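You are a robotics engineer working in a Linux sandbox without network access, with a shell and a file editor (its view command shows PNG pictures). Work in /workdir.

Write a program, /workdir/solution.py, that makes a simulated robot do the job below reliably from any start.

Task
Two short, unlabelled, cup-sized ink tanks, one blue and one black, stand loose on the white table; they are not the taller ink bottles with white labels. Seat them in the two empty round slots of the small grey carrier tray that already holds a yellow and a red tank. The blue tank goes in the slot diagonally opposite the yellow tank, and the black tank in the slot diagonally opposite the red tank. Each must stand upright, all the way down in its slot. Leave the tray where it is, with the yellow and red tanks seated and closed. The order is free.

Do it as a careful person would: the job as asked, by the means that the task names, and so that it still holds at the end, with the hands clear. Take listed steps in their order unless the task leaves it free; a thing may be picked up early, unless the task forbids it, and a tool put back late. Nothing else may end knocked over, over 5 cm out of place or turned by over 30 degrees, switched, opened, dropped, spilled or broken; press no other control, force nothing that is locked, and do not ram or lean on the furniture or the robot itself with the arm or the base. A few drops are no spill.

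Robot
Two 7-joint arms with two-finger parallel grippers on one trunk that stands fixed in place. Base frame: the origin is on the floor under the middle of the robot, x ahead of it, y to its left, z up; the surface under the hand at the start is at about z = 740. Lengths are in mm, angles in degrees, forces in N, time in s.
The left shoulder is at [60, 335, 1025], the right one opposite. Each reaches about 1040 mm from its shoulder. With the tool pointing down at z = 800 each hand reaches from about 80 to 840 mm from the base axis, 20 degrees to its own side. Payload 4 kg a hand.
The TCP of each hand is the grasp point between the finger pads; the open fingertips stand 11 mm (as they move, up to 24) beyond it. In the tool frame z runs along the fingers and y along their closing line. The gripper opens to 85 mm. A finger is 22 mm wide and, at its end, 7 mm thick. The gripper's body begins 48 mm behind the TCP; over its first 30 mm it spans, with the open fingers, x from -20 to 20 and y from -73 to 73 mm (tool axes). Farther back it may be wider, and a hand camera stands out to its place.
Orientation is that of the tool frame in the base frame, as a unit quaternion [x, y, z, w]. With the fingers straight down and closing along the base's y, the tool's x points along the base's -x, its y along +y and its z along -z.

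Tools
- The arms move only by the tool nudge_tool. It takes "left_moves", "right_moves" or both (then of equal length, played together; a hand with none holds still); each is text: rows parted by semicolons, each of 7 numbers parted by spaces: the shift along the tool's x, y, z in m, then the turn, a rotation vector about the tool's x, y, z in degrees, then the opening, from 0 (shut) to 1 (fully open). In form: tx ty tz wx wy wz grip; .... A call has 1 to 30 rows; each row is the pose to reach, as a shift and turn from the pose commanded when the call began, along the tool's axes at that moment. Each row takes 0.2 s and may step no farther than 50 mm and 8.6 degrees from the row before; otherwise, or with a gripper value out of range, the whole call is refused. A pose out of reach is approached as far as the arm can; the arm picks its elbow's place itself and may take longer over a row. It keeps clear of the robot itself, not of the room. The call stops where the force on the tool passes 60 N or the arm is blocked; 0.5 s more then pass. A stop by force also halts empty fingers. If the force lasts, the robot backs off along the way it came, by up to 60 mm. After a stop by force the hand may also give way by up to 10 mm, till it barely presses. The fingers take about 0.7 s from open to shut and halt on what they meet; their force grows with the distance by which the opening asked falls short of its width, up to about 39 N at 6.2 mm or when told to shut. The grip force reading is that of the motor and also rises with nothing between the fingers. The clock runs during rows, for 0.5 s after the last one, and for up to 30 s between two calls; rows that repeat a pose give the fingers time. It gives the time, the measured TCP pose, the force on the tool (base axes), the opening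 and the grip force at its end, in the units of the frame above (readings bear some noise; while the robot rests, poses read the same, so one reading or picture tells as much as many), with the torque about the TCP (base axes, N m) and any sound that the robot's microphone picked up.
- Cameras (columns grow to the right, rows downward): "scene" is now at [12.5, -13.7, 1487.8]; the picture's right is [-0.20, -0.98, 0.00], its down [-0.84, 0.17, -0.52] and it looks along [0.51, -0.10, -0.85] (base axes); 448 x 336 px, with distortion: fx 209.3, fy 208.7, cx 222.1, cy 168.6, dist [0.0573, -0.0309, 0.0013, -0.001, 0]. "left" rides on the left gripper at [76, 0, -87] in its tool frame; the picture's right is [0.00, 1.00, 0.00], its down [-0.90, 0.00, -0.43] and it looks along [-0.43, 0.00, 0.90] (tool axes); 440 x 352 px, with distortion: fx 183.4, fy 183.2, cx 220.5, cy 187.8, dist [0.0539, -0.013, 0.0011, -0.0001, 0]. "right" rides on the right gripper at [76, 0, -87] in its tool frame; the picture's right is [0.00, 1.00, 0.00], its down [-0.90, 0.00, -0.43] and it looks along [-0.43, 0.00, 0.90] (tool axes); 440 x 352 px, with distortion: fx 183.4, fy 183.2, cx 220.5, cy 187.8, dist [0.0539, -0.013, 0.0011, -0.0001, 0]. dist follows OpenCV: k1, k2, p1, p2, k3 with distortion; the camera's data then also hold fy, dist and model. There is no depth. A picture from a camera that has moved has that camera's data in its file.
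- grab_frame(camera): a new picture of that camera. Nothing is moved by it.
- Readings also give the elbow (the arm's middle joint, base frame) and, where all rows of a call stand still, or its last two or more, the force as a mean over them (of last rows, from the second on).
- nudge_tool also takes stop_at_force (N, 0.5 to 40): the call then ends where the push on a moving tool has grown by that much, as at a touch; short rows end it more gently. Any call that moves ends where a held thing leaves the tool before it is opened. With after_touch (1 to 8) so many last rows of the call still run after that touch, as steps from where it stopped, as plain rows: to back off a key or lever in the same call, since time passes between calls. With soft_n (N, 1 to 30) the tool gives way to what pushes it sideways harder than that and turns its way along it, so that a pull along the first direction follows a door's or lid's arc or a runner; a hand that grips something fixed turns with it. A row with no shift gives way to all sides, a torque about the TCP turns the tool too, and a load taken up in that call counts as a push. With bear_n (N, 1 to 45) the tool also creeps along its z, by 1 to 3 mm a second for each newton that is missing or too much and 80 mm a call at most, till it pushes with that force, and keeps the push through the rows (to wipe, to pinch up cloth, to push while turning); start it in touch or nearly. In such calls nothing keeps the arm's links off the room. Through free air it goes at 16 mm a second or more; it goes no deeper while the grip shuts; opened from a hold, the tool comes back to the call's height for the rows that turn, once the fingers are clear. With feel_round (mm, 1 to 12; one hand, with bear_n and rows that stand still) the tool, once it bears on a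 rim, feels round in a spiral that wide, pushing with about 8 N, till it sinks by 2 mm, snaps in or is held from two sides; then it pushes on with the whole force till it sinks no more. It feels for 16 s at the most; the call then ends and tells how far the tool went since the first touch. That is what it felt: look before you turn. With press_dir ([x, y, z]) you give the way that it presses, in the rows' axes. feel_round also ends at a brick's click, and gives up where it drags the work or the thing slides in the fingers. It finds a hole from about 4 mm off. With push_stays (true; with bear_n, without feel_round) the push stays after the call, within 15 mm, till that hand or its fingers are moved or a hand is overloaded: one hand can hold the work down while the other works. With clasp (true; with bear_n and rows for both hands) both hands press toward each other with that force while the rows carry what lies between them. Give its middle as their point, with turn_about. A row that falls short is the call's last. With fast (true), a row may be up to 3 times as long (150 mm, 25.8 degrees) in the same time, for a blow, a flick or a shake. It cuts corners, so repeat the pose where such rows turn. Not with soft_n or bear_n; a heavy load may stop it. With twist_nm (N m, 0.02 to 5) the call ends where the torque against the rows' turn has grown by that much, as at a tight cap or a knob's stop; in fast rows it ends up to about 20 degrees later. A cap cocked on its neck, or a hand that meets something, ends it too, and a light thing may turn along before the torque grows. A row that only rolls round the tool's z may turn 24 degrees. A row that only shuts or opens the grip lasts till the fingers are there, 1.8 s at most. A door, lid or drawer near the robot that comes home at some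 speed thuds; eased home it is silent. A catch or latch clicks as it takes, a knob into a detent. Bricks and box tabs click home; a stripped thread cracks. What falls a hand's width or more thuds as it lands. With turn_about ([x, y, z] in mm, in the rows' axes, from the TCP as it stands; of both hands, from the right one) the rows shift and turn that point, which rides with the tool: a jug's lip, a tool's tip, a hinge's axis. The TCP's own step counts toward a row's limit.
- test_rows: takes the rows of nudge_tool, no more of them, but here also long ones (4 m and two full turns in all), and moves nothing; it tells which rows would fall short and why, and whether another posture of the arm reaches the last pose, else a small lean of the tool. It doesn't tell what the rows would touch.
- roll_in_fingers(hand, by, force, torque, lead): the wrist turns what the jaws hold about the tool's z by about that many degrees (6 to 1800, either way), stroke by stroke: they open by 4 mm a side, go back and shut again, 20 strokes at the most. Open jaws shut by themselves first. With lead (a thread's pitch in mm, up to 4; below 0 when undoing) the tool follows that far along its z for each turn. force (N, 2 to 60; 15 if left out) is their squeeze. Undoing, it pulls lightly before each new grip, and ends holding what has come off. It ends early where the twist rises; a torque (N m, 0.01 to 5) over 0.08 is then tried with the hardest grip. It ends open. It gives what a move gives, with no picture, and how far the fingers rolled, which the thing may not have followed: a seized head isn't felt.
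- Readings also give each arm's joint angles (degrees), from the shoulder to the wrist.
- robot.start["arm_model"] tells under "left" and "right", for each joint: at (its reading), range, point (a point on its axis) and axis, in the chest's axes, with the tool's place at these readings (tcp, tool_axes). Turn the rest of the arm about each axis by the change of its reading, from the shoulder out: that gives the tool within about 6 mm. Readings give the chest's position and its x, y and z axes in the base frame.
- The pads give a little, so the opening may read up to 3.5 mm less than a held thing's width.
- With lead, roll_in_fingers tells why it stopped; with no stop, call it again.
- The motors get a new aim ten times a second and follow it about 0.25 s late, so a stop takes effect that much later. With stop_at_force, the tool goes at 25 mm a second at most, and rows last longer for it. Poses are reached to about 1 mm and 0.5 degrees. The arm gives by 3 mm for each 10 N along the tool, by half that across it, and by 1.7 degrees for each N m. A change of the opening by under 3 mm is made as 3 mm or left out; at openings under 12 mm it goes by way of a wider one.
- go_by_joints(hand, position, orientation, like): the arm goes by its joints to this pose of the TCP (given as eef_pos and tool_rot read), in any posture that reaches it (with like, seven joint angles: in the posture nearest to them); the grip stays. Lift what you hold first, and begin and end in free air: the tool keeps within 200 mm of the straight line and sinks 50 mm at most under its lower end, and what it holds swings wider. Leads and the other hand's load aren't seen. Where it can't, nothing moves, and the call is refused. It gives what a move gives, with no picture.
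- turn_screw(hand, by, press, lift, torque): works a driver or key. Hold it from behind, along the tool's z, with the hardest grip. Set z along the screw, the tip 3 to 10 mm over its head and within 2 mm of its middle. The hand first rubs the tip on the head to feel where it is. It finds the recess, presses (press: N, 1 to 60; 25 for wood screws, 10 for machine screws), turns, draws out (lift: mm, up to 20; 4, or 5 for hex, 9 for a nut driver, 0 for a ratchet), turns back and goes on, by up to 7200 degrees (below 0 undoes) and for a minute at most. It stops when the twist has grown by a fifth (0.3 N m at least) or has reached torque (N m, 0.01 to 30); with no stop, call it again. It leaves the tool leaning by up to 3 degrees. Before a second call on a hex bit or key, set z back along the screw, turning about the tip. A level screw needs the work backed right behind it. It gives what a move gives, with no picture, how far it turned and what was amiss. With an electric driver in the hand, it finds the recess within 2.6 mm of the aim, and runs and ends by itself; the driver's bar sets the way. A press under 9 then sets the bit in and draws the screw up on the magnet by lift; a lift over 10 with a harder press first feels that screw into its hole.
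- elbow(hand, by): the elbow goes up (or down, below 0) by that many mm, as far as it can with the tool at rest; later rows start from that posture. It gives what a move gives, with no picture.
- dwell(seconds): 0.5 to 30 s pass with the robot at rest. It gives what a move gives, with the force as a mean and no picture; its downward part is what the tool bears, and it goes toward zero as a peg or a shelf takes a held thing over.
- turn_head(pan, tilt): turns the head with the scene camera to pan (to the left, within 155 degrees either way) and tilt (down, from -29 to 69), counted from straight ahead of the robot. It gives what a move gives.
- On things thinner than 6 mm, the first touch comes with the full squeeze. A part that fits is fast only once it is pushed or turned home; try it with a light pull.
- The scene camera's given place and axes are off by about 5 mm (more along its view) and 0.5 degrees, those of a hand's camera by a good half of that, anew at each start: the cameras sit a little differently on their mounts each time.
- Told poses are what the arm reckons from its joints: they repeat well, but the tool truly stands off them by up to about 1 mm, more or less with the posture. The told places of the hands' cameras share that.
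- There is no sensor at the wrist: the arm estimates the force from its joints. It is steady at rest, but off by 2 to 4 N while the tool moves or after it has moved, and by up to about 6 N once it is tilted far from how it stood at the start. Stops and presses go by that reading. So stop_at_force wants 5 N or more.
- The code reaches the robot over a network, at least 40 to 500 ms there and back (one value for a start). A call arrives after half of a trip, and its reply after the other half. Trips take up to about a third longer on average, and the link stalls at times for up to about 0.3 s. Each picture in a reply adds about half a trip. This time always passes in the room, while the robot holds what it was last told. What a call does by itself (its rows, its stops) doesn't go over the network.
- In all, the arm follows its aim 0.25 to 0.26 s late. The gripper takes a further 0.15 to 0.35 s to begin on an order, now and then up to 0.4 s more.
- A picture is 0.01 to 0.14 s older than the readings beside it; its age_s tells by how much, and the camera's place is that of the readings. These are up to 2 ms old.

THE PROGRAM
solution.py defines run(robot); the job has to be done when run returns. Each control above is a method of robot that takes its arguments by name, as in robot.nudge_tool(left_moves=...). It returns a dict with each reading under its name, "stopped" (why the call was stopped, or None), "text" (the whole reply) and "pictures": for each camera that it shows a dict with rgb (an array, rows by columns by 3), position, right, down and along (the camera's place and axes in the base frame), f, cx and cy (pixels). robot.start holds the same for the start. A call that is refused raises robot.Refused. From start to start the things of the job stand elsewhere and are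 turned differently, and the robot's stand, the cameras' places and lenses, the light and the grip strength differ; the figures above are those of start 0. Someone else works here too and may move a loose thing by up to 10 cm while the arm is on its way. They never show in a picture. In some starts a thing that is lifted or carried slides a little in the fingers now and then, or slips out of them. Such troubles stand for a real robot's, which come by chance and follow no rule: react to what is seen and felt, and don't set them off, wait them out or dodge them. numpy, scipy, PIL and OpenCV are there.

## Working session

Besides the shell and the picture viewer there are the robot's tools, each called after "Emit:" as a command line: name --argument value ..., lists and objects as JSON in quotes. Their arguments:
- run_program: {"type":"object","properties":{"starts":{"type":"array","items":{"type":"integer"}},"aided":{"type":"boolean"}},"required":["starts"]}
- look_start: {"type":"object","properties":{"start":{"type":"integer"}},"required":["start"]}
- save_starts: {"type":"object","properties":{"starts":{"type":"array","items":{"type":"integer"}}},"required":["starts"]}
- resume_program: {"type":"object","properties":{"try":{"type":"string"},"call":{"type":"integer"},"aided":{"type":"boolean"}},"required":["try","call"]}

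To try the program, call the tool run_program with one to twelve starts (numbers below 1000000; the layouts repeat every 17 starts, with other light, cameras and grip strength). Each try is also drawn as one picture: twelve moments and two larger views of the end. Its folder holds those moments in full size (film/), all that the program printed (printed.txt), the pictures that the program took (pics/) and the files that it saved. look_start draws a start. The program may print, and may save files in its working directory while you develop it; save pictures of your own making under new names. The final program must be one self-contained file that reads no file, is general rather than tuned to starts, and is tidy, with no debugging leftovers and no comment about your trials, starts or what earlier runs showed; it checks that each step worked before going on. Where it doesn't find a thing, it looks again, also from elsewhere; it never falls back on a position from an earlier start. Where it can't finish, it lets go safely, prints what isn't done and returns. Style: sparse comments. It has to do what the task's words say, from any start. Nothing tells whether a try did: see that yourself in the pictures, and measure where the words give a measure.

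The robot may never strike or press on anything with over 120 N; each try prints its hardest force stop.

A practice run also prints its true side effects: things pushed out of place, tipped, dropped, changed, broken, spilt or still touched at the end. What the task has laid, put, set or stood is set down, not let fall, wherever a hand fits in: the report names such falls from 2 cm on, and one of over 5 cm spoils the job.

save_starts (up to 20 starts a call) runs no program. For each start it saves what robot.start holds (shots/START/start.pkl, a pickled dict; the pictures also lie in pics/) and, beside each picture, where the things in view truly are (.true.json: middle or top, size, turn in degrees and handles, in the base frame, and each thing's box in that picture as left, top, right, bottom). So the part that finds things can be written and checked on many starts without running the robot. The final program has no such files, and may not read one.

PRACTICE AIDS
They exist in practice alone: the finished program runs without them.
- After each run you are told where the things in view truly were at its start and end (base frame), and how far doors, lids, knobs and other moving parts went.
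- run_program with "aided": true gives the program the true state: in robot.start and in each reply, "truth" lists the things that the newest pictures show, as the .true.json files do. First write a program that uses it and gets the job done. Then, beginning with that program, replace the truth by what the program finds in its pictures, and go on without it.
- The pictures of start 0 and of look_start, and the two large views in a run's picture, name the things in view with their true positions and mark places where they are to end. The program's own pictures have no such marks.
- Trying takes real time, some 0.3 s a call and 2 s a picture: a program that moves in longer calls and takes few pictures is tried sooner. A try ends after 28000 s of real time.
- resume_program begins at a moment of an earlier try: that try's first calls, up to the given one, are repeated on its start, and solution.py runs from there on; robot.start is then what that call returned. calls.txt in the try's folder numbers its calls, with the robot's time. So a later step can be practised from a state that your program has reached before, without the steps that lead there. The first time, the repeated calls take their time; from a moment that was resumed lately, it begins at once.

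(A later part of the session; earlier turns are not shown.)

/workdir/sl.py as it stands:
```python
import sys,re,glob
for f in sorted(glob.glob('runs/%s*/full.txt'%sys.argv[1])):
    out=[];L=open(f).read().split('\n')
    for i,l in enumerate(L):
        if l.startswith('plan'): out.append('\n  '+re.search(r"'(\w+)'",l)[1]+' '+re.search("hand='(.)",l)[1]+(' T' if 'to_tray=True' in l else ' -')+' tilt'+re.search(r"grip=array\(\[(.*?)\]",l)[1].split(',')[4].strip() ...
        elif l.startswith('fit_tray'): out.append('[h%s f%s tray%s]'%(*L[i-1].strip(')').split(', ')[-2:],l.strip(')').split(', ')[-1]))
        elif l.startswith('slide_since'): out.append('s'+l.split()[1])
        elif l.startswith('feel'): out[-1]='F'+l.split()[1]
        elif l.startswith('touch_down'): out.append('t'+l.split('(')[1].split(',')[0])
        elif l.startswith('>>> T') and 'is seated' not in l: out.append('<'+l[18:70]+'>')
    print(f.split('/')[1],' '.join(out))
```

Emit:
run_program --starts '[48,49,50,51,52,53,54,55,56,57,58,59]' --aided true

```text
start 48: the program ran to its end; ended at 309 s after 170 calls; force stops 0; side effects: none; picture: runs/024_start48/film.png
truly, at the start (base frame, mm): sealed cyan ink tank middle [616.0, 147.0, 782.0], turned 138.0 degrees; cyan tank seat top [873.0, -22.0, 743.0], turned -90.0 degrees; sealed black ink tank middle [652.0, -284.0, 782.0], turned -140.0 degrees; black tank seat top [828.0, -22.0, 743.0], turned -90.0 degrees; funnel middle [875.0, -265.0, 769.0], turned -70.0 degrees
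truly, at the end (base frame, mm): sealed cyan ink tank middle [873.0, -21.0, 785.0], turned -179.0 degrees; cyan tank seat top [873.0, -22.0, 743.0], turned -90.0 degrees; sealed black ink tank middle [828.0, -21.0, 785.0], turned -88.0 degrees; black tank seat top [828.0, -22.0, 743.0], turned -90.0 degrees
truly, parts that move: mouse button slides from 0 (shut) to 1 (open) mm: -0 at the start, -0 to -0 on the way, -0 at the end; computer power button slides from 0 (shut) to 2 (open) mm: -0 at the start, -0 to -0 on the way, -0 at the end
308s The blue tank is seated.
308s The black tank is seated.

start 49: the program ran to its end; ended at 261 s after 140 calls; force stops 0; side effects: none; picture: runs/024_start49/film.png
truly, at the start (base frame, mm): sealed cyan ink tank middle [729.0, 287.0, 782.0], turned 4.0 degrees; cyan tank seat top [823.0, -22.0, 743.0], turned -90.0 degrees; sealed black ink tank middle [594.0, -38.0, 782.0], turned -31.0 degrees; black tank seat top [778.0, -22.0, 743.0], turned -90.0 degrees; ink tube middle [826.0, 148.0, 821.0]
truly, at the end (base frame, mm): sealed cyan ink tank middle [823.0, -22.0, 785.0], turned 10.0 degrees; cyan tank seat top [823.0, -22.0, 743.0], turned -90.0 degrees; sealed black ink tank middle [778.0, -22.0, 785.0], turned 2.0 degrees; black tank seat top [778.0, -22.0, 743.0], turned -90.0 degrees; spray bottle trigger middle [805.0, 636.0, 965.0], turned to -0.0 degrees (shut 0.0, open 20.0)
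truly, parts that move: spray bottle trigger turns from 0 (shut) to 20 (open) degrees: -0 at the start, -0 to -0 on the way, -0 at the end; test key slides from 0 (shut) to 1 (open) mm: -0 at the start, -0 to -0 on the way, -0 at the end; control panel turns from 0 (shut) to 72 (open) degrees: 57 at the start, 57 to 57 on the way, 57 at the end; computer power button slides from 0 (shut) to 2 (open) mm: -0 at the start, -0 to -0 on the way, -0 at the end; mouse button slides from 0 (shut) to 1 (open) mm: -0 at the start, -0 to -0 on the way, -0 at the end; output tray slides from 0 (shut) to 160 (open) mm: 160 at the start, 160 to 160 on the way, 160 at the end; stop key slides from 0 (shut) to 1 (open) mm: -0 at the start, -0 to -0 on the way, -0 at the end; scan key slides from 0 (shut) to 1 (open) mm: -0 at the start, -0 to -0 on the way, -0 at the end
251s The blue tank is seated.
251s The black tank is seated.

start 50: the program ran to its end; ended at 213 s after 134 calls; force stops 0; side effects: none; picture: runs/024_start50/film.png
truly, at the start (base frame, mm): sealed cyan ink tank middle [583.0, 59.0, 782.0], turned -13.0 degrees; cyan tank seat top [773.0, -22.0, 743.0], turned -90.0 degrees; sealed black ink tank middle [647.0, -9.0, 782.0], turned -168.0 degrees; black tank seat top [728.0, -22.0, 743.0], turned -90.0 degrees; yellow tank stopper middle [727.0, 22.0, 825.0], turned -90.0 degrees; ink tube middle [776.0, 148.0, 821.0]; air filter middle [739.0, 12.0, 830.0], turned -90.0 degrees; air filter middle [761.0, 12.0, 830.0], turned -90.0 degrees; yellow ink tank middle [727.0, 22.0, 782.0], turned -90.0 degrees; magenta tank stopper middle [773.0, 22.0, 825.0], turned -90.0 degrees; magenta ink tank middle [773.0, 22.0, 782.0],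 turned -90.0 degrees; ink tank holder middle [750.0, 0.0, 746.0], turned -90.0 degrees; start key middle [913.0, 218.0, 858.0], slid to -0.0 (shut 0.0, open 1.0); ink key middle [925.0, 226.0, 866.0], slid to -0.0 (shut 0.0, open 1.0); test key middle [937.0, 226.0, 874.0], slid to -0.0 (shut 0.0, open 1.0); plus key middle [937.0, 242.0, 874.0], slid to -0.0 (shut 0.0, open 1.0)
truly, at the end (base frame, mm): sealed cyan ink tank middle [772.0, -22.0, 785.0], turned -1.0 degrees; cyan tank seat top [773.0, -22.0, 743.0], turned -90.0 degrees; sealed black ink tank middle [728.0, -22.0, 785.0], turned -170.0 degrees; black tank seat top [728.0, -22.0, 743.0], turned -90.0 degrees; spray bottle trigger middle [755.0, 637.0, 965.0], turned to -0.0 degrees (shut 0.0, open 20.0); spray bottle middle [755.0, 600.0, 875.0], turned -90.0 degrees; waste ink beaker middle [770.0, -465.0, 778.0], turned -90.0 degrees; index card middle [650.0, 700.0, 740.0], turned -5.0 degrees
truly, parts that move: start key slides from 0 (shut) to 1 (open) mm: -0 at the start, -0 to -0 on the way, -0 at the end; ink key slides from 0 (shut) to 1 (open) mm: -0 at the start, -0 to -0 on the way, -0 at the end; test key slides from 0 (shut) to 1 (open) mm: -0 at the start, -0 to -0 on the way, -0 at the end; plus key slides from 0 (shut) to 1 (open) mm: -0 at the start, -0 to -0 on the way, -0 at the end; spray bottle trigger turns from 0 (shut) to 20 (open) degrees: -0 at the start, -0 to -0 on the way, -0 at the end; control panel turns from 0 (shut) to 72 (open) degrees: 57 at the start, 57 to 57 on the way, 57 at the end; computer power button slides from 0 (shut) to 2 (open) mm: -0 at the start, -0 to -0 on the way, -0 at the end; mouse button slides from 0 (shut) to 1 (open) mm: -0 at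 the start, -0 to -0 on the way, -0 at the end
212s The blue tank is seated.
212s The black tank is seated.

start 51: the program ran to its end; ended at 423 s after 242 calls; force stops 0; side effects: none; picture: runs/024_start51/film.png
truly, at the start (base frame, mm): sealed cyan ink tank middle [578.0, 43.0, 782.0], turned 93.0 degrees; cyan tank seat top [772.0, -72.0, 743.0], turned -90.0 degrees; sealed black ink tank middle [564.0, -167.0, 782.0], turned 131.0 degrees; black tank seat top [727.0, -72.0, 743.0], turned -90.0 degrees; air filter middle [739.0, -38.0, 830.0], turned -90.0 degrees; yellow tank stopper middle [727.0, -28.0, 825.0], turned -90.0 degrees; air filter middle [761.0, -38.0, 830.0], turned -90.0 degrees; yellow ink tank middle [727.0, -28.0, 782.0], turned -90.0 degrees; magenta tank stopper middle [773.0, -28.0, 825.0], turned -90.0 degrees; funnel middle [775.0, -315.0, 769.0], turned -70.0 degrees; ink tank holder middle [750.0, -50.0, 746.0], turned -90.0 degrees; ink tube middle [776.0, 98.0, 821.0]; magenta ink tank middle [773.0, -28.0, 782.0], turned -90.0 degrees
truly, at the end (base frame, mm): sealed cyan ink tank middle [771.0, -72.0, 785.0], turned 98.0 degrees; cyan tank seat top [771.0, -72.0, 743.0], turned -91.0 degrees; sealed black ink tank middle [726.0, -71.0, 785.0], turned -176.0 degrees; black tank seat top [726.0, -72.0, 743.0], turned -91.0 degrees; spray bottle trigger middle [755.0, 587.0, 965.0], turned to -0.0 degrees (shut 0.0, open 20.0); spray bottle middle [755.0, 550.0, 875.0], turned -90.0 degrees; index card middle [650.0, 650.0, 740.0], turned -5.0 degrees; waste ink beaker middle [770.0, -515.0, 778.0], turned -90.0 degrees; funnel middle [775.0, -315.0, 769.0], turned -70.0 degrees
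truly, parts that move: control panel turns from 0 (shut) to 72 (open) degrees: 57 at the start, 57 to 57 on the way, 57 at the end; output tray slides from 0 (shut) to 160 (open) mm: 160 at the start, 160 to 160 on the way, 160 at the end; computer power button slides from 0 (shut) to 2 (open) mm: -0 at the start, -0 to -0 on the way, -0 at the end; mouse button slides from 0 (shut) to 1 (open) mm: -0 at the start, -0 to -0 on the way, -0 at the end; spray bottle trigger turns from 0 (shut) to 20 (open) degrees: -0 at the start, -0 to -0 on the way, -0 at the end
250s Trying again: the black tank slipped, or the hand was stopped
305s Trying again: the black tank slipped, or the hand was stopped
411s The blue tank is seated.
411s The black tank is seated.

start 52: the program ran to its end; ended at 436 s after 259 calls; force stops 0; side effects: none; picture: runs/024_start52/film.png
truly, at the start (base frame, mm): sealed cyan ink tank middle [543.0, 117.0, 782.0], turned -86.0 degrees; cyan tank seat top [823.0, -72.0, 743.0], turned -90.0 degrees; sealed black ink tank middle [665.0, -137.0, 782.0], turned 23.0 degrees; black tank seat top [778.0, -72.0, 743.0], turned -90.0 degrees; yellow tank stopper middle [777.0, -28.0, 825.0], turned -90.0 degrees; air filter middle [789.0, -38.0, 830.0], turned -90.0 degrees; air filter middle [811.0, -38.0, 830.0], turned -90.0 degrees; yellow ink tank middle [777.0, -28.0, 782.0], turned -90.0 degrees; magenta tank stopper middle [823.0, -28.0, 825.0], turned -90.0 degrees; funnel middle [825.0, -315.0, 769.0], turned -70.0 degrees
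truly, at the end (base frame, mm): sealed cyan ink tank middle [824.0, -73.0, 785.0], turned -57.0 degrees; cyan tank seat top [823.0, -73.0, 743.0], turned -90.0 degrees; sealed black ink tank middle [778.0, -73.0, 785.0], turned 106.0 degrees; black tank seat top [778.0, -73.0, 743.0], turned -90.0 degrees; spray bottle trigger middle [805.0, 587.0, 965.0], turned to -0.0 degrees (shut 0.0, open 20.0); spray bottle middle [805.0, 550.0, 875.0], turned -90.0 degrees; index card middle [700.0, 650.0, 740.0], turned -5.0 degrees
truly, parts that move: spray bottle trigger turns from 0 (shut) to 20 (open) degrees: -0 at the start, -0 to -0 on the way, -0 at the end; control panel turns from 0 (shut) to 72 (open) degrees: 57 at the start, 57 to 57 on the way, 57 at the end; ink key slides from 0 (shut) to 1 (open) mm: -0 at the start, -0 to -0 on the way, -0 at the end; test key slides from 0 (shut) to 1 (open) mm: -0 at the start, -0 to -0 on the way, -0 at the end; computer power button slides from 0 (shut) to 2 (open) mm: -0 at the start, -0 to -0 on the way, -0 at the end; mouse button slides from 0 (shut) to 1 (open) mm: -0 at the start, -0 to -0 on the way, -0 at the end; output tray slides from 0 (shut) to 160 (open) mm: 160 at the start, 160 to 160 on the way, 160 at the end
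238s Trying again: the black tank slipped, or the hand was stopped
435s The blue tank is seated.
435s The black tank is seated.

start 53: the program ran to its end; ended at 323 s after 197 calls; force stops 0; side effects: none; picture: runs/024_start53/film.png
truly, at the start (base frame, mm): sealed cyan ink tank middle [677.0, -65.0, 782.0], turned 76.0 degrees; cyan tank seat top [823.0, -22.0, 743.0], turned -90.0 degrees; sealed black ink tank middle [519.0, -179.0, 782.0], turned -82.0 degrees; black tank seat top [778.0, -22.0, 743.0], turned -90.0 degrees; funnel middle [825.0, -265.0, 769.0], turned -70.0 degrees; yellow tank stopper middle [777.0, 22.0, 825.0], turned -90.0 degrees
truly, at the end (base frame, mm): sealed cyan ink tank middle [823.0, -22.0, 785.0], turned 90.0 degrees; cyan tank seat top [823.0, -22.0, 743.0], turned -90.0 degrees; sealed black ink tank middle [779.0, -22.0, 785.0], turned -89.0 degrees; black tank seat top [778.0, -22.0, 743.0], turned -90.0 degrees
truly, parts that move: control panel turns from 0 (shut) to 72 (open) degrees: 57 at the start, 57 to 57 on the way, 57 at the end; computer power button slides from 0 (shut) to 2 (open) mm: -0 at the start, -0 to -0 on the way, -0 at the end; mouse button slides from 0 (shut) to 1 (open) mm: -0 at the start, -0 to -0 on the way, -0 at the end; control key slides from 0 (shut) to 2 (open) mm: -0 at the start, -0 to -0 on the way, -0 at the end
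322s The blue tank is seated.
322s The black tank is seated.

start 54: the program ran to its end; ended at 395 s after 220 calls; force stops 0; side effects: none; picture: runs/024_start54/film.png
truly, at the start (base frame, mm): sealed cyan ink tank middle [599.0, -82.0, 782.0], turned -86.0 degrees; cyan tank seat top [773.0, -22.0, 743.0], turned -90.0 degrees; sealed black ink tank middle [690.0, -334.0, 782.0], turned -67.0 degrees; black tank seat top [728.0, -22.0, 743.0], turned -90.0 degrees; yellow tank stopper middle [727.0, 22.0, 825.0], turned -90.0 degrees; ink tube middle [776.0, 148.0, 821.0]; air filter middle [739.0, 12.0, 830.0], turned -90.0 degrees; air filter middle [761.0, 12.0, 830.0], turned -90.0 degrees; yellow ink tank middle [727.0, 22.0, 782.0], turned -90.0 degrees; magenta tank stopper middle [773.0, 22.0, 825.0], turned -90.0 degrees; waste ink beaker middle [770.0, -465.0, 778.0], turned -90.0 degrees; funnel middle [775.0, -265.0, 769.0], turned -70.0 degrees; magenta ink tank middle [773.0, 22.0, 782.0], turned -90.0 degrees; ink tank holder middle [750.0, 0.0, 746.0], turned -90.0 degrees; cyan bottle cap middle [909.0, -327.0, 858.0], turned -92.0 degrees; magenta bottle cap middle [915.0, -389.0, 858.0], turned -84.0 degrees
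truly, at the end (base frame, mm): sealed cyan ink tank middle [772.0, -22.0, 785.0], turned -84.0 degrees; cyan tank seat top [773.0, -22.0, 743.0], turned -90.0 degrees; sealed black ink tank middle [728.0, -22.0, 785.0], turned 65.0 degrees; black tank seat top [728.0, -22.0, 743.0], turned -90.0 degrees; spray bottle trigger middle [755.0, 637.0, 965.0], turned to -0.0 degrees (shut 0.0, open 20.0); spray bottle middle [755.0, 600.0, 875.0], turned -90.0 degrees; waste ink beaker middle [770.0, -465.0, 778.0], turned -90.0 degrees; index card middle [650.0, 700.0, 740.0], turned -5.0 degrees
truly, parts that move: spray bottle trigger turns from 0 (shut) to 20 (open) degrees: -0 at the start, -0 to -0 on the way, -0 at the end; control panel turns from 0 (shut) to 72 (open) degrees: 57 at the start, 57 to 57 on the way, 57 at the end; output tray slides from 0 (shut) to 160 (open) mm: 160 at the start, 160 to 160 on the way, 160 at the end; computer power button slides from 0 (shut) to 2 (open) mm: -0 at the start, -0 to -0 on the way, -0 at the end; mouse button slides from 0 (shut) to 1 (open) mm: -0 at the start, -0 to -0 on the way, -0 at the end
97s Trying again: the blue tank slipped, or the hand was stopped
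224s Trying again: the black tank slipped, or the hand was stopped
266s Trying again: the black tank slipped, or the hand was stopped
382s The blue tank is seated.
382s The black tank is seated.

start 55: the program ran to its end; ended at 329 s after 163 calls; force stops 0; side effects: none; picture: runs/024_start55/film.png
truly, at the start (base frame, mm): sealed cyan ink tank middle [531.0, -9.0, 782.0], turned -131.0 degrees; cyan tank seat top [773.0, -22.0, 743.0], turned -90.0 degrees; sealed black ink tank middle [573.0, 61.0, 782.0], turned 135.0 degrees; black tank seat top [728.0, -22.0, 743.0], turned -90.0 degrees; ink tube middle [776.0, 148.0, 821.0]; yellow tank stopper middle [727.0, 22.0, 825.0], turned -90.0 degrees; magenta tank stopper middle [773.0, 22.0, 825.0], turned -90.0 degrees; yellow ink tank middle [727.0, 22.0, 782.0], turned -90.0 degrees; magenta ink tank middle [773.0, 22.0, 782.0], turned -90.0 degrees
truly, at the end (base frame, mm): sealed cyan ink tank middle [773.0, -21.0, 785.0], turned -89.0 degrees; cyan tank seat top [773.0, -22.0, 743.0], turned -90.0 degrees; sealed black ink tank middle [728.0, -21.0, 785.0], turned -175.0 degrees; black tank seat top [728.0, -22.0, 743.0], turned -90.0 degrees; spray bottle trigger middle [755.0, 637.0, 965.0], turned to -0.0 degrees (shut 0.0, open 20.0); spray bottle middle [755.0, 600.0, 875.0], turned -90.0 degrees; waste ink beaker middle [770.0, -465.0, 778.0], turned -90.0 degrees; index card middle [650.0, 700.0, 740.0], turned -5.0 degrees
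truly, parts that move: spray bottle trigger turns from 0 (shut) to 20 (open) degrees: -0 at the start, -0 to -0 on the way, -0 at the end; control panel turns from 0 (shut) to 72 (open) degrees: 57 at the start, 57 to 57 on the way, 57 at the end; output tray slides from 0 (shut) to 160 (open) mm: 160 at the start, 160 to 160 on the way, 160 at the end; computer power button slides from 0 (shut) to 2 (open) mm: -0 at the start, -0 to -0 on the way, -0 at the end; mouse button slides from 0 (shut) to 1 (open) mm: -0 at the start, -0 to -0 on the way, -0 at the end
321s The blue tank is seated.
321s The black tank is seated.

start 56: the program ran to its end; ended at 1263 s after 632 calls; force stops 0; side effects: tank foot was pushed out of place; picture: runs/024_start56/film.png
truly, at the start (base frame, mm): sealed cyan ink tank middle [794.0, 245.0, 782.0], turned 66.0 degrees; cyan tank seat top [872.0, -72.0, 743.0], turned -90.0 degrees; sealed black ink tank middle [748.0, -106.0, 782.0], turned -35.0 degrees; black tank seat top [827.0, -72.0, 743.0], turned -90.0 degrees
truly, at the end (base frame, mm): sealed cyan ink tank middle [822.0, -135.0, 785.0], turned 95.0 degrees; cyan tank seat top [822.0, -135.0, 743.0], turned -95.0 degrees; sealed black ink tank middle [671.0, -38.0, 782.0], turned -108.0 degrees; black tank seat top [777.0, -130.0, 743.0], turned -95.0 degrees
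truly, parts that move: mouse button slides from 0 (shut) to 1 (open) mm: -0 at the start, -0 to -0 on the way, -0 at the end; control panel turns from 0 (shut) to 72 (open) degrees: 57 at the start, 57 to 57 on the way, 57 at the end; computer power button slides from 0 (shut) to 2 (open) mm: -0 at the start, -0 to -0 on the way, -0 at the end; output tray slides from 0 (shut) to 160 (open) mm: 160 at the start, 160 to 160 on the way, 160 at the end; scan key slides from 0 (shut) to 1 (open) mm: -0 at the start, -0 to -0 on the way, -0 at the end; power key slides from 0 (shut) to 1 (open) mm: -0 at the start, -0 to -0 on the way, -0 at the end; stop key slides from 0 (shut) to 1 (open) mm: -0 at the start, -0 to -0 on the way, -0 at the end; back key slides from 0 (shut) to 1 (open) mm: -0 at the start, -0 to -0 on the way, -0 at the end
anded pose now lies on the row's line, as far along as the tool got
960s Trying again: the right hand stopped short: stopped in row 11 (right hand): the force on the tool changed by as much as was asked; the commanded pose now lies on the row's line, as far along as the tool got
991s Trying again: the right hand stopped short: stopped in row 11 (right hand): the force on the tool changed by as much as was asked; the commanded pose now lies on the row's line, as far along as the tool got
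1019s Trying again: the right hand stopped short: stopped in row 12 (right hand): the force on the tool changed by as much as was asked; the commanded pose now lies on the row's line, as far along as the tool got
1048s Trying again: the right hand stopped short: stopped in row 10 (right hand): the force on the tool changed by as much as was asked; the commanded pose now lies on the row's line, as far along as the tool got
1078s Trying again: the right hand stopped short: stopped in row 12 (right hand): the force on the tool changed by as much as was asked; the commanded pose now lies on the row's line, as far along as the tool got
1106s Trying again: the right hand stopped short: stopped in row 11 (right hand): the force on the tool changed by as much as was asked; the commanded pose now lies on the row's line, as far along as the tool got
1136s Trying again: the right hand stopped short: stopped in row 10 (right hand): the force on the tool changed by as much as was asked; the commanded pose now lies on the row's line, as far along as the tool got
1164s Trying again: the right hand stopped short: stopped in row 11 (right hand): the force on the tool changed by as much as was asked; the commanded pose now lies on the row's line, as far along as the tool got
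1193s Trying again: the right hand stopped short: stopped in row 11 (right hand): the force on the tool changed by as much as was asked; the commanded pose now lies on the row's line, as far along as the tool got
1223s Trying again: the right hand stopped short: stopped in row 12 (right hand): the force on the tool changed by as much as was asked; the commanded pose now lies on the row's line, as far along as the tool got
1252s Trying again: the right hand stopped short: stopped in row 13 (right hand): the force on the tool changed by as much as was asked; the commanded pose now lies on the row's line, as far along as the tool got
1262s Not done: the blue tank is not seated.
1262s Not done: the black tank is not seated.

start 57: the program ran to its end; ended at 489 s after 263 calls; force stops 0; side effects: none; picture: runs/024_start57/film.png
truly, at the start (base frame, mm): sealed cyan ink tank middle [682.0, 395.0, 782.0], turned 177.0 degrees; cyan tank seat top [873.0, 28.0, 743.0], turned -90.0 degrees; sealed black ink tank middle [757.0, -26.0, 782.0], turned -139.0 degrees; black tank seat top [828.0, 28.0, 743.0], turned -90.0 degrees; air filter middle [839.0, 62.0, 830.0], turned -90.0 degrees; air filter middle [861.0, 62.0, 830.0], turned -90.0 degrees; yellow ink tank middle [827.0, 72.0, 782.0], turned -90.0 degrees; magenta tank stopper middle [873.0, 72.0, 825.0], turned -90.0 degrees; funnel middle [875.0, -215.0, 769.0], turned -70.0 degrees
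truly, at the end (base frame, mm): sealed cyan ink tank middle [873.0, 29.0, 785.0], turned 102.0 degrees; sealed black ink tank middle [828.0, 28.0, 785.0], turned -180.0 degrees; black tank seat top [828.0, 28.0, 743.0], turned -90.0 degrees
truly, parts that move: mouse button slides from 0 (shut) to 1 (open) mm: -0 at the start, -0 to -0 on the way, -0 at the end; control panel turns from 0 (shut) to 72 (open) degrees: 57 at the start, 57 to 57 on the way, 57 at the end; computer power button slides from 0 (shut) to 2 (open) mm: -0 at the start, -0 to -0 on the way, -0 at the end; output tray slides from 0 (shut) to 160 (open) mm: 160 at the start, 160 to 160 on the way, 160 at the end; scan key slides from 0 (shut) to 1 (open) mm: -0 at the start, -0 to -0 on the way, -0 at the end; start key slides from 0 (shut) to 1 (open) mm: -0 at the start, -0 to -0 on the way, -0 at the end; stop key slides from 0 (shut) to 1 (open) mm: -0 at the start, -0 to -0 on the way, -0 at the end; feed key slides from 0 (shut) to 1 (open) mm: -0 at the start, -0 to -0 on the way, -0 at the end
343s Trying again: the black tank slipped, or the hand was stopped
487s The blue tank is seated.
487s The black tank is seated.

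start 58: the program ran to its end; ended at 400 s after 217 calls; force stops 0; side effects: none; picture: runs/024_start58/film.png
truly, at the start (base frame, mm): sealed cyan ink tank middle [667.0, 258.0, 782.0], turned -1.0 degrees; cyan tank seat top [823.0, 28.0, 743.0], turned -90.0 degrees; sealed black ink tank middle [538.0, -141.0, 782.0], turned 31.0 degrees; black tank seat top [778.0, 28.0, 743.0], turned -90.0 degrees; index card middle [700.0, 750.0, 740.0], turned -5.0 degrees; spray bottle trigger middle [805.0, 686.0, 965.0], turned to -0.0 degrees (shut 0.0, open 20.0); yellow tank stopper middle [778.0, 72.0, 825.0], turned -90.0 degrees; air filter middle [789.0, 62.0, 830.0], turned -90.0 degrees
truly, at the end (base frame, mm): sealed cyan ink tank middle [824.0, 28.0, 785.0], turned 22.0 degrees; sealed black ink tank middle [779.0, 28.0, 785.0], turned 80.0 degrees; black tank seat top [779.0, 28.0, 743.0], turned -89.0 degrees
truly, parts that move: spray bottle trigger turns from 0 (shut) to 20 (open) degrees: -0 at the start, -0 to -0 on the way, -0 at the end; start key slides from 0 (shut) to 1 (open) mm: -0 at the start, -0 to -0 on the way, -0 at the end; stop key slides from 0 (shut) to 1 (open) mm: -0 at the start, -0 to -0 on the way, -0 at the end; ink key slides from 0 (shut) to 1 (open) mm: -0 at the start, -0 to -0 on the way, -0 at the end; menu key slides from 0 (shut) to 1 (open) mm: -0 at the start, -0 to -0 on the way, -0 at the end; computer power button slides from 0 (shut) to 2 (open) mm: -0 at the start, -0 to -0 on the way, -0 at the end; mouse button slides from 0 (shut) to 1 (open) mm: -0 at the start, -0 to -0 on the way, -0 at the end; control panel turns from 0 (shut) to 72 (open) degrees: 57 at the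 start, 57 to 57 on the way, 57 at the end
92s Trying again: the blue tank slipped, or the hand was stopped
160s Trying again: the blue tank slipped
389s The blue tank is seated.
389s The black tank is seated.

start 59: the program ran to its end; ended at 305 s after 176 calls; force stops 0; side effects: none; picture: runs/024_start59/film.png
truly, at the start (base frame, mm): sealed cyan ink tank middle [474.0, 114.0, 782.0], turned -33.0 degrees; cyan tank seat top [772.0, -72.0, 743.0], turned -90.0 degrees; sealed black ink tank middle [649.0, -351.0, 782.0], turned 146.0 degrees; black tank seat top [727.0, -72.0, 743.0], turned -90.0 degrees; yellow tank stopper middle [727.0, -28.0, 825.0], turned -90.0 degrees; funnel middle [775.0, -315.0, 769.0], turned -70.0 degrees; yellow ink tank middle [727.0, -28.0, 782.0], turned -90.0 degrees; magenta tank stopper middle [773.0, -28.0, 825.0], turned -90.0 degrees; ink tube middle [776.0, 98.0, 821.0]; magenta ink tank middle [773.0, -28.0, 782.0], turned -90.0 degrees; ink tank holder middle [750.0, -50.0, 746.0], turned -90.0 degrees
truly, at the end (base frame, mm): sealed cyan ink tank middle [773.0, -72.0, 785.0], turned -7.0 degrees; cyan tank seat top [773.0, -72.0, 743.0], turned -90.0 degrees; sealed black ink tank middle [727.0, -72.0, 785.0], turned -150.0 degrees; black tank seat top [728.0, -72.0, 743.0], turned -90.0 degrees; spray bottle trigger middle [755.0, 587.0, 965.0], turned to -0.0 degrees (shut 0.0, open 20.0); spray bottle middle [755.0, 550.0, 875.0], turned -90.0 degrees; index card middle [650.0, 650.0, 740.0], turned -5.0 degrees; waste ink beaker middle [770.0, -515.0, 778.0], turned -90.0 degrees; funnel middle [775.0, -315.0, 769.0], turned -70.0 degrees
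truly, parts that move: spray bottle trigger turns from 0 (shut) to 20 (open) degrees: -0 at the start, -0 to -0 on the way, -0 at the end; control panel turns from 0 (shut) to 72 (open) degrees: 57 at the start, 57 to 57 on the way, 57 at the end; output tray slides from 0 (shut) to 160 (open) mm: 160 at the start, 160 to 160 on the way, 160 at the end; computer power button slides from 0 (shut) to 2 (open) mm: -0 at the start, -0 to -0 on the way, -0 at the end; mouse button slides from 0 (shut) to 1 (open) mm: -0 at the start, -0 to -0 on the way, -0 at the end
303s The blue tank is seated.
303s The black tank is seated.
```

```bash
cd /workdir; python3 sl.py 024 | cut -c1-260 | head -90; grep -n '>>>' runs/024_start56/full.txt | cut -c1-130 | head -14
```

```text
024_start48 
  blue r T tilt45. t792.5 [h18.29 f0.82 tray1.0] s1.0/0.79 s1.5/0.77 s0.0/0.70 s0.5/0.72 s1.0/0.73 t795.6 F-0.5 F-0.4 
  black r T tilt45. t821.4 
  black r T tilt45. t792.2 [h18.28 f0.85 tray1.0] s0.0/0.96 s0.0/0.93 s0.0/0.89 s0.0/0.84 s0.0/0.81 t795.5 F-0.6 F-0.3 F-0.3
024_start49 
  blue r T tilt45. t792.5 [h18.57 f0.85 tray1.0] s0.0/0.94 s0.0/0.91 s0.0/0.86 s0.0/0.87 s0.0/0.84 t795.8 F-0.9 F-0.8 
  black r T tilt45. t791.6 [h18.36 f0.85 tray1.0] s0.0/0.96 s0.0/0.93 s0.0/0.86 s0.0/0.82 s0.0/0.80 t794.8 F-0.8 F-0.9 F-0.7
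024_start50 
  blue r T tilt45. t791.9 [h18.49 f0.77 tray1.0] s0.0/0.93 s0.0/0.92 s0.5/0.86 s0.0/0.87 s0.0/0.83 t795.2 F-0.3 F-0.3 
  black r T tilt45. t792.0 [h18.24 f0.78 tray1.0] s0.0/0.95 s0.0/0.94 s0.0/0.90 s0.0/0.80 s0.0/0.74 t795.0 F-0.6 F-0.1 F0.1
024_start51 
  blue r T tilt45. t822.0 
  blue r T tilt45. t795.3 [h18.61 f0.91 tray1.0] s0.0/0.92 s0.0/0.90 s7.5/0.38 s6.5/0.37 s7.5/0.38 t809.4 t812.2 t809.7 F-0.5 F0.2 
  black r T tilt45. <the black tank slipped, or the hand was stopped> t822.7 
  black r T tilt45. <the black tank slipped, or the hand was stopped> t822.1 
  black r T tilt45. t792.4 [h18.68 f0.94 tray1.0] s0.5/0.66 s0.0/0.66 s0.0/0.63 s0.0/0.59 s0.0/0.56 t795.8 F-0.1 F0.3 F0.3
024_start52 
  black r - tilt45. t822.6 
  blue r T tilt45. t796.7 [h18.48 f0.63 tray1.0] s2.5/0.91 s2.5/0.89 s2.5/0.84 s2.0/0.85 s2.5/0.85 t802.8 t804.9 t802.8 F-0.2 F0.3 
  black r T tilt45. <the black tank slipped, or the hand was stopped> t823.5 
  black r T tilt45. 
  black r T tilt45. t822.1 
  black r T tilt45. 
  black r T tilt45. t792.0 [h18.32 f0.88 tray1.0] s0.5/0.94 s0.5/0.92 s0.0/0.87 s0.0/0.81 s0.5/0.78 t794.9 F-0.4 F0.3 F-0.2
024_start53 
  blue r T tilt45. t823.1 
  blue r T tilt45. t791.7 [h18.58 f0.81 tray1.0] s0.0/0.95 s0.0/0.91 s0.0/0.84 s0.0/0.87 s0.0/0.88 t795.1 F0.4 F1.0 
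  black r T tilt45. t822.5 
  black r T tilt45. t791.9 [h18.33 f0.76 tray1.0] s0.0/0.96 s0.0/0.93 s0.0/0.89 s0.0/0.82 s0.0/0.80 t800.6 t803.2 t800.8 F0.7 F0.9 F0.8
024_start54 
  blue r T tilt45. <the blue tank slipped, or the hand was stopped> t822.6 
  blue r T tilt45. t797.2 [h18.63 f0.88 tray1.0] s0.0/0.96 s0.5/0.93 s0.0/0.89 s0.0/0.89 s0.0/0.88 t800.0 F-0.5 F-0.4 
  black r T tilt45. <the black tank slipped, or the hand was stopped> t822.6 
  black r T tilt45. <the black tank slipped, or the hand was stopped> 
  black r T tilt45. t792.6 [h18.45 f0.81 tray1.0] s0.0/0.94 s0.0/0.90 s0.5/0.74 s0.0/0.68 s0.0/0.66 t796.6 F-0.5 F-0.2 F-0.1
024_start55 
  blue r T tilt45. 
  blue r T tilt45. t791.6 [h18.37 f0.74 tray1.0] s0.5/0.94 s0.5/0.94 s0.5/0.86 s0.0/0.87 s0.5/0.86 t794.9 F0.3 F0.5 
  black r T tilt45. t792.6 [h18.35 f0.81 tray1.0] s0.5/0.94 s0.5/0.91 s0.0/0.87 s0.0/0.82 s0.5/0.79 t795.9 F0.7 F1.5 F1.2
024_start56 
  black r - tilt45. t792.4 
  blue r T tilt45. t798.6 [h18.21 f0.79 tray1.0] s0.0/0.93 s0.5/0.91 s0.5/0.86 s0.0/0.88 s0.0/0.85 t801.6 F-0.5 F-0.1 
  black r T tilt45. <the black tank slipped, or the hand was stopped> t822.8 
  black r T tilt45. t792.7 [h18.29 f0.71 tray1.0] s0.0/0.95 s0.5/0.92 s0.5/0.74 s0.0/0.69 s4.5/0.34 <the black tank slipped> t798.1 
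  black r T tilt45. 
  black r T tilt45. t823.3 
  black r T tilt45. t791.9 [h18.23 f0.74 tray1.0] s0.5/0.94 s0.5/0.91 s2.5/0.83 s2.0/0.79 s2.0/0.78 t797.1 t799.9 t797.1 F-0.6 <the right hand stopped short: out of reach> 
  black r - tilt45. t791.0 
  blue r T tilt45. t823.7 
  blue r T tilt45. <the right hand stopped short: stopped in row 11 (rig> 
  blue r T tilt45. <the right hand stopped short: stopped in row 11 (rig> 
  blue r T tilt45. <the right hand stopped short: stopped in row 11 (rig> 
  blue r T tilt45. <the right hand stopped short: stopped in row 11 (rig> 
  blue r T tilt45. <the right hand stopped short: stopped in row 11 (rig> 
  blue r T tilt45. <the right hand stopped short: stopped in row 12 (rig> 
  blue r T tilt45. <the right hand stopped short: stopped in row 12 (rig> 
  blue r T tilt45. <the right hand stopped short: stopped in row 11 (rig> 
  blue r T tilt45. <the right hand stopped short: stopped in row 11 (rig> 
  blue r T tilt45. <the right hand stopped short: stopped in row 12 (rig> 
  blue r T tilt45. <the right hand stopped short: stopped in row 10 (rig> 
  blue r T tilt45. <the right hand stopped short: stopped in row 12 (rig> 
  blue r T tilt45. <the right hand stopped short: stopped in row 11 (rig> 
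  blue r T tilt45. <the right hand stopped short: stopped in row 10 (rig> 
  blue r T tilt45. <the right hand stopped short: stopped in row 11 (rig> 
  blue r T tilt45. <the right hand stopped short: stopped in row 11 (rig> 
  blue r T tilt45. <the right hand stopped short: stopped in row 12 (rig> 
  blue r T tilt45. <the right hand stopped short: stopped in row 13 (rig>
024_start57 
  black r - tilt45. t791.7 
  blue l - tilt45. t792.1 
  blue r T tilt45. t791.9 [h18.29 f0.78 tray1.0] s0.0/0.92 s0.0/0.90 s0.0/0.82 s0.0/0.84 s0.0/0.78 t795.0 F-0.5 F-0.3 
  black r T tilt45. t822.2 
  black r T tilt45. <the black tank slipped, or the hand was stopped> t823.3 
  black r T tilt45. t788.9 
  black r T tilt45. t794.7 [h18.15 f0.84 tray1.0] s0.5/0.91 s0.5/0.90 s0.5/0.84 s0.0/0.80 s0.0/0.78 t797.9 F-0.6 F-0.7 F-0.4
024_start58 
  blue r T tilt45. <the blue tank slipped, or the hand was stopped> t823.3 
  blue r T tilt45. t799.6 [h18.52 f0.76 tray1.0] s19.0/0.15 <the blue tank slipped> t815.8 
  blue r T tilt45. t822.7 
  blue r T tilt45. t792.2 [h18.23 f0.78 tray1.0] s0.0/0.94 s0.0/0.90 s0.0/0.81 s0.0/0.52 s0.0/0.52 t795.8 F-0.5 F0.1 
  black r T tilt45. t792.3 [h18.33 f0.77 tray1.0] s0.0/0.96 s0.0/0.93 s0.0/0.88 s0.0/0.81 s0.0/0.76 t795.3 F-0.4 F0.2 F-0.2
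024_start59 
  blue r T tilt45. t792.4 [h18.45 f0.82 tray1.0] s0.0/0.94 s0.5/0.91 s0.0/0.84 s0.0/0.85 s0.5/0.84 t795.3 F-0.4 F-0.2 
  black r T tilt45. 
  black r T tilt45. t792.5 [h18.3 f0.68 tray1.0] s0.0/0.95 s0.0/0.93 s0.0/0.85 s0.0/0.79 s0.0/0.77 t796.3 F-0.3 F-0.2 F0.2
182:>>> Trying again: the black tank slipped, or the hand was stopped
241:>>> Trying again: the black tank slipped
383:>>> Trying again: the right hand stopped short: out of reach
478:>>> Trying again: the right hand stopped short: stopped in row 11 (right hand): the force on the tool changed by as much as wa
499:>>> Trying again: the right hand stopped short: stopped in row 11 (right hand): the force on the tool changed by as much as wa
520:>>> Trying again: the right hand stopped short: stopped in row 11 (right hand): the force on the tool changed by as much as wa
541:>>> Trying again: the right hand stopped short: stopped in row 11 (right hand): the force on the tool changed by as much as wa
562:>>> Trying again: the right hand stopped short: stopped in row 11 (right hand): the force on the tool changed by as much as wa
583:>>> Trying again: the right hand stopped short: stopped in row 12 (right hand): the force on the tool changed by as much as wa
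604:>>> Trying again: the right hand stopped short: stopped in row 12 (right hand): the force on the tool changed by as much as wa
625:>>> Trying again: the right hand stopped short: stopped in row 11 (right hand): the force on the tool changed by as much as wa
646:>>> Trying again: the right hand stopped short: stopped in row 11 (right hand): the force on the tool changed by as much as wa
667:>>> Trying again: the right hand stopped short: stopped in row 12 (right hand): the force on the tool changed by as much as wa
688:>>> Trying again: the right hand stopped short: stopped in row 10 (right hand): the force on the tool changed by as much as wa
```

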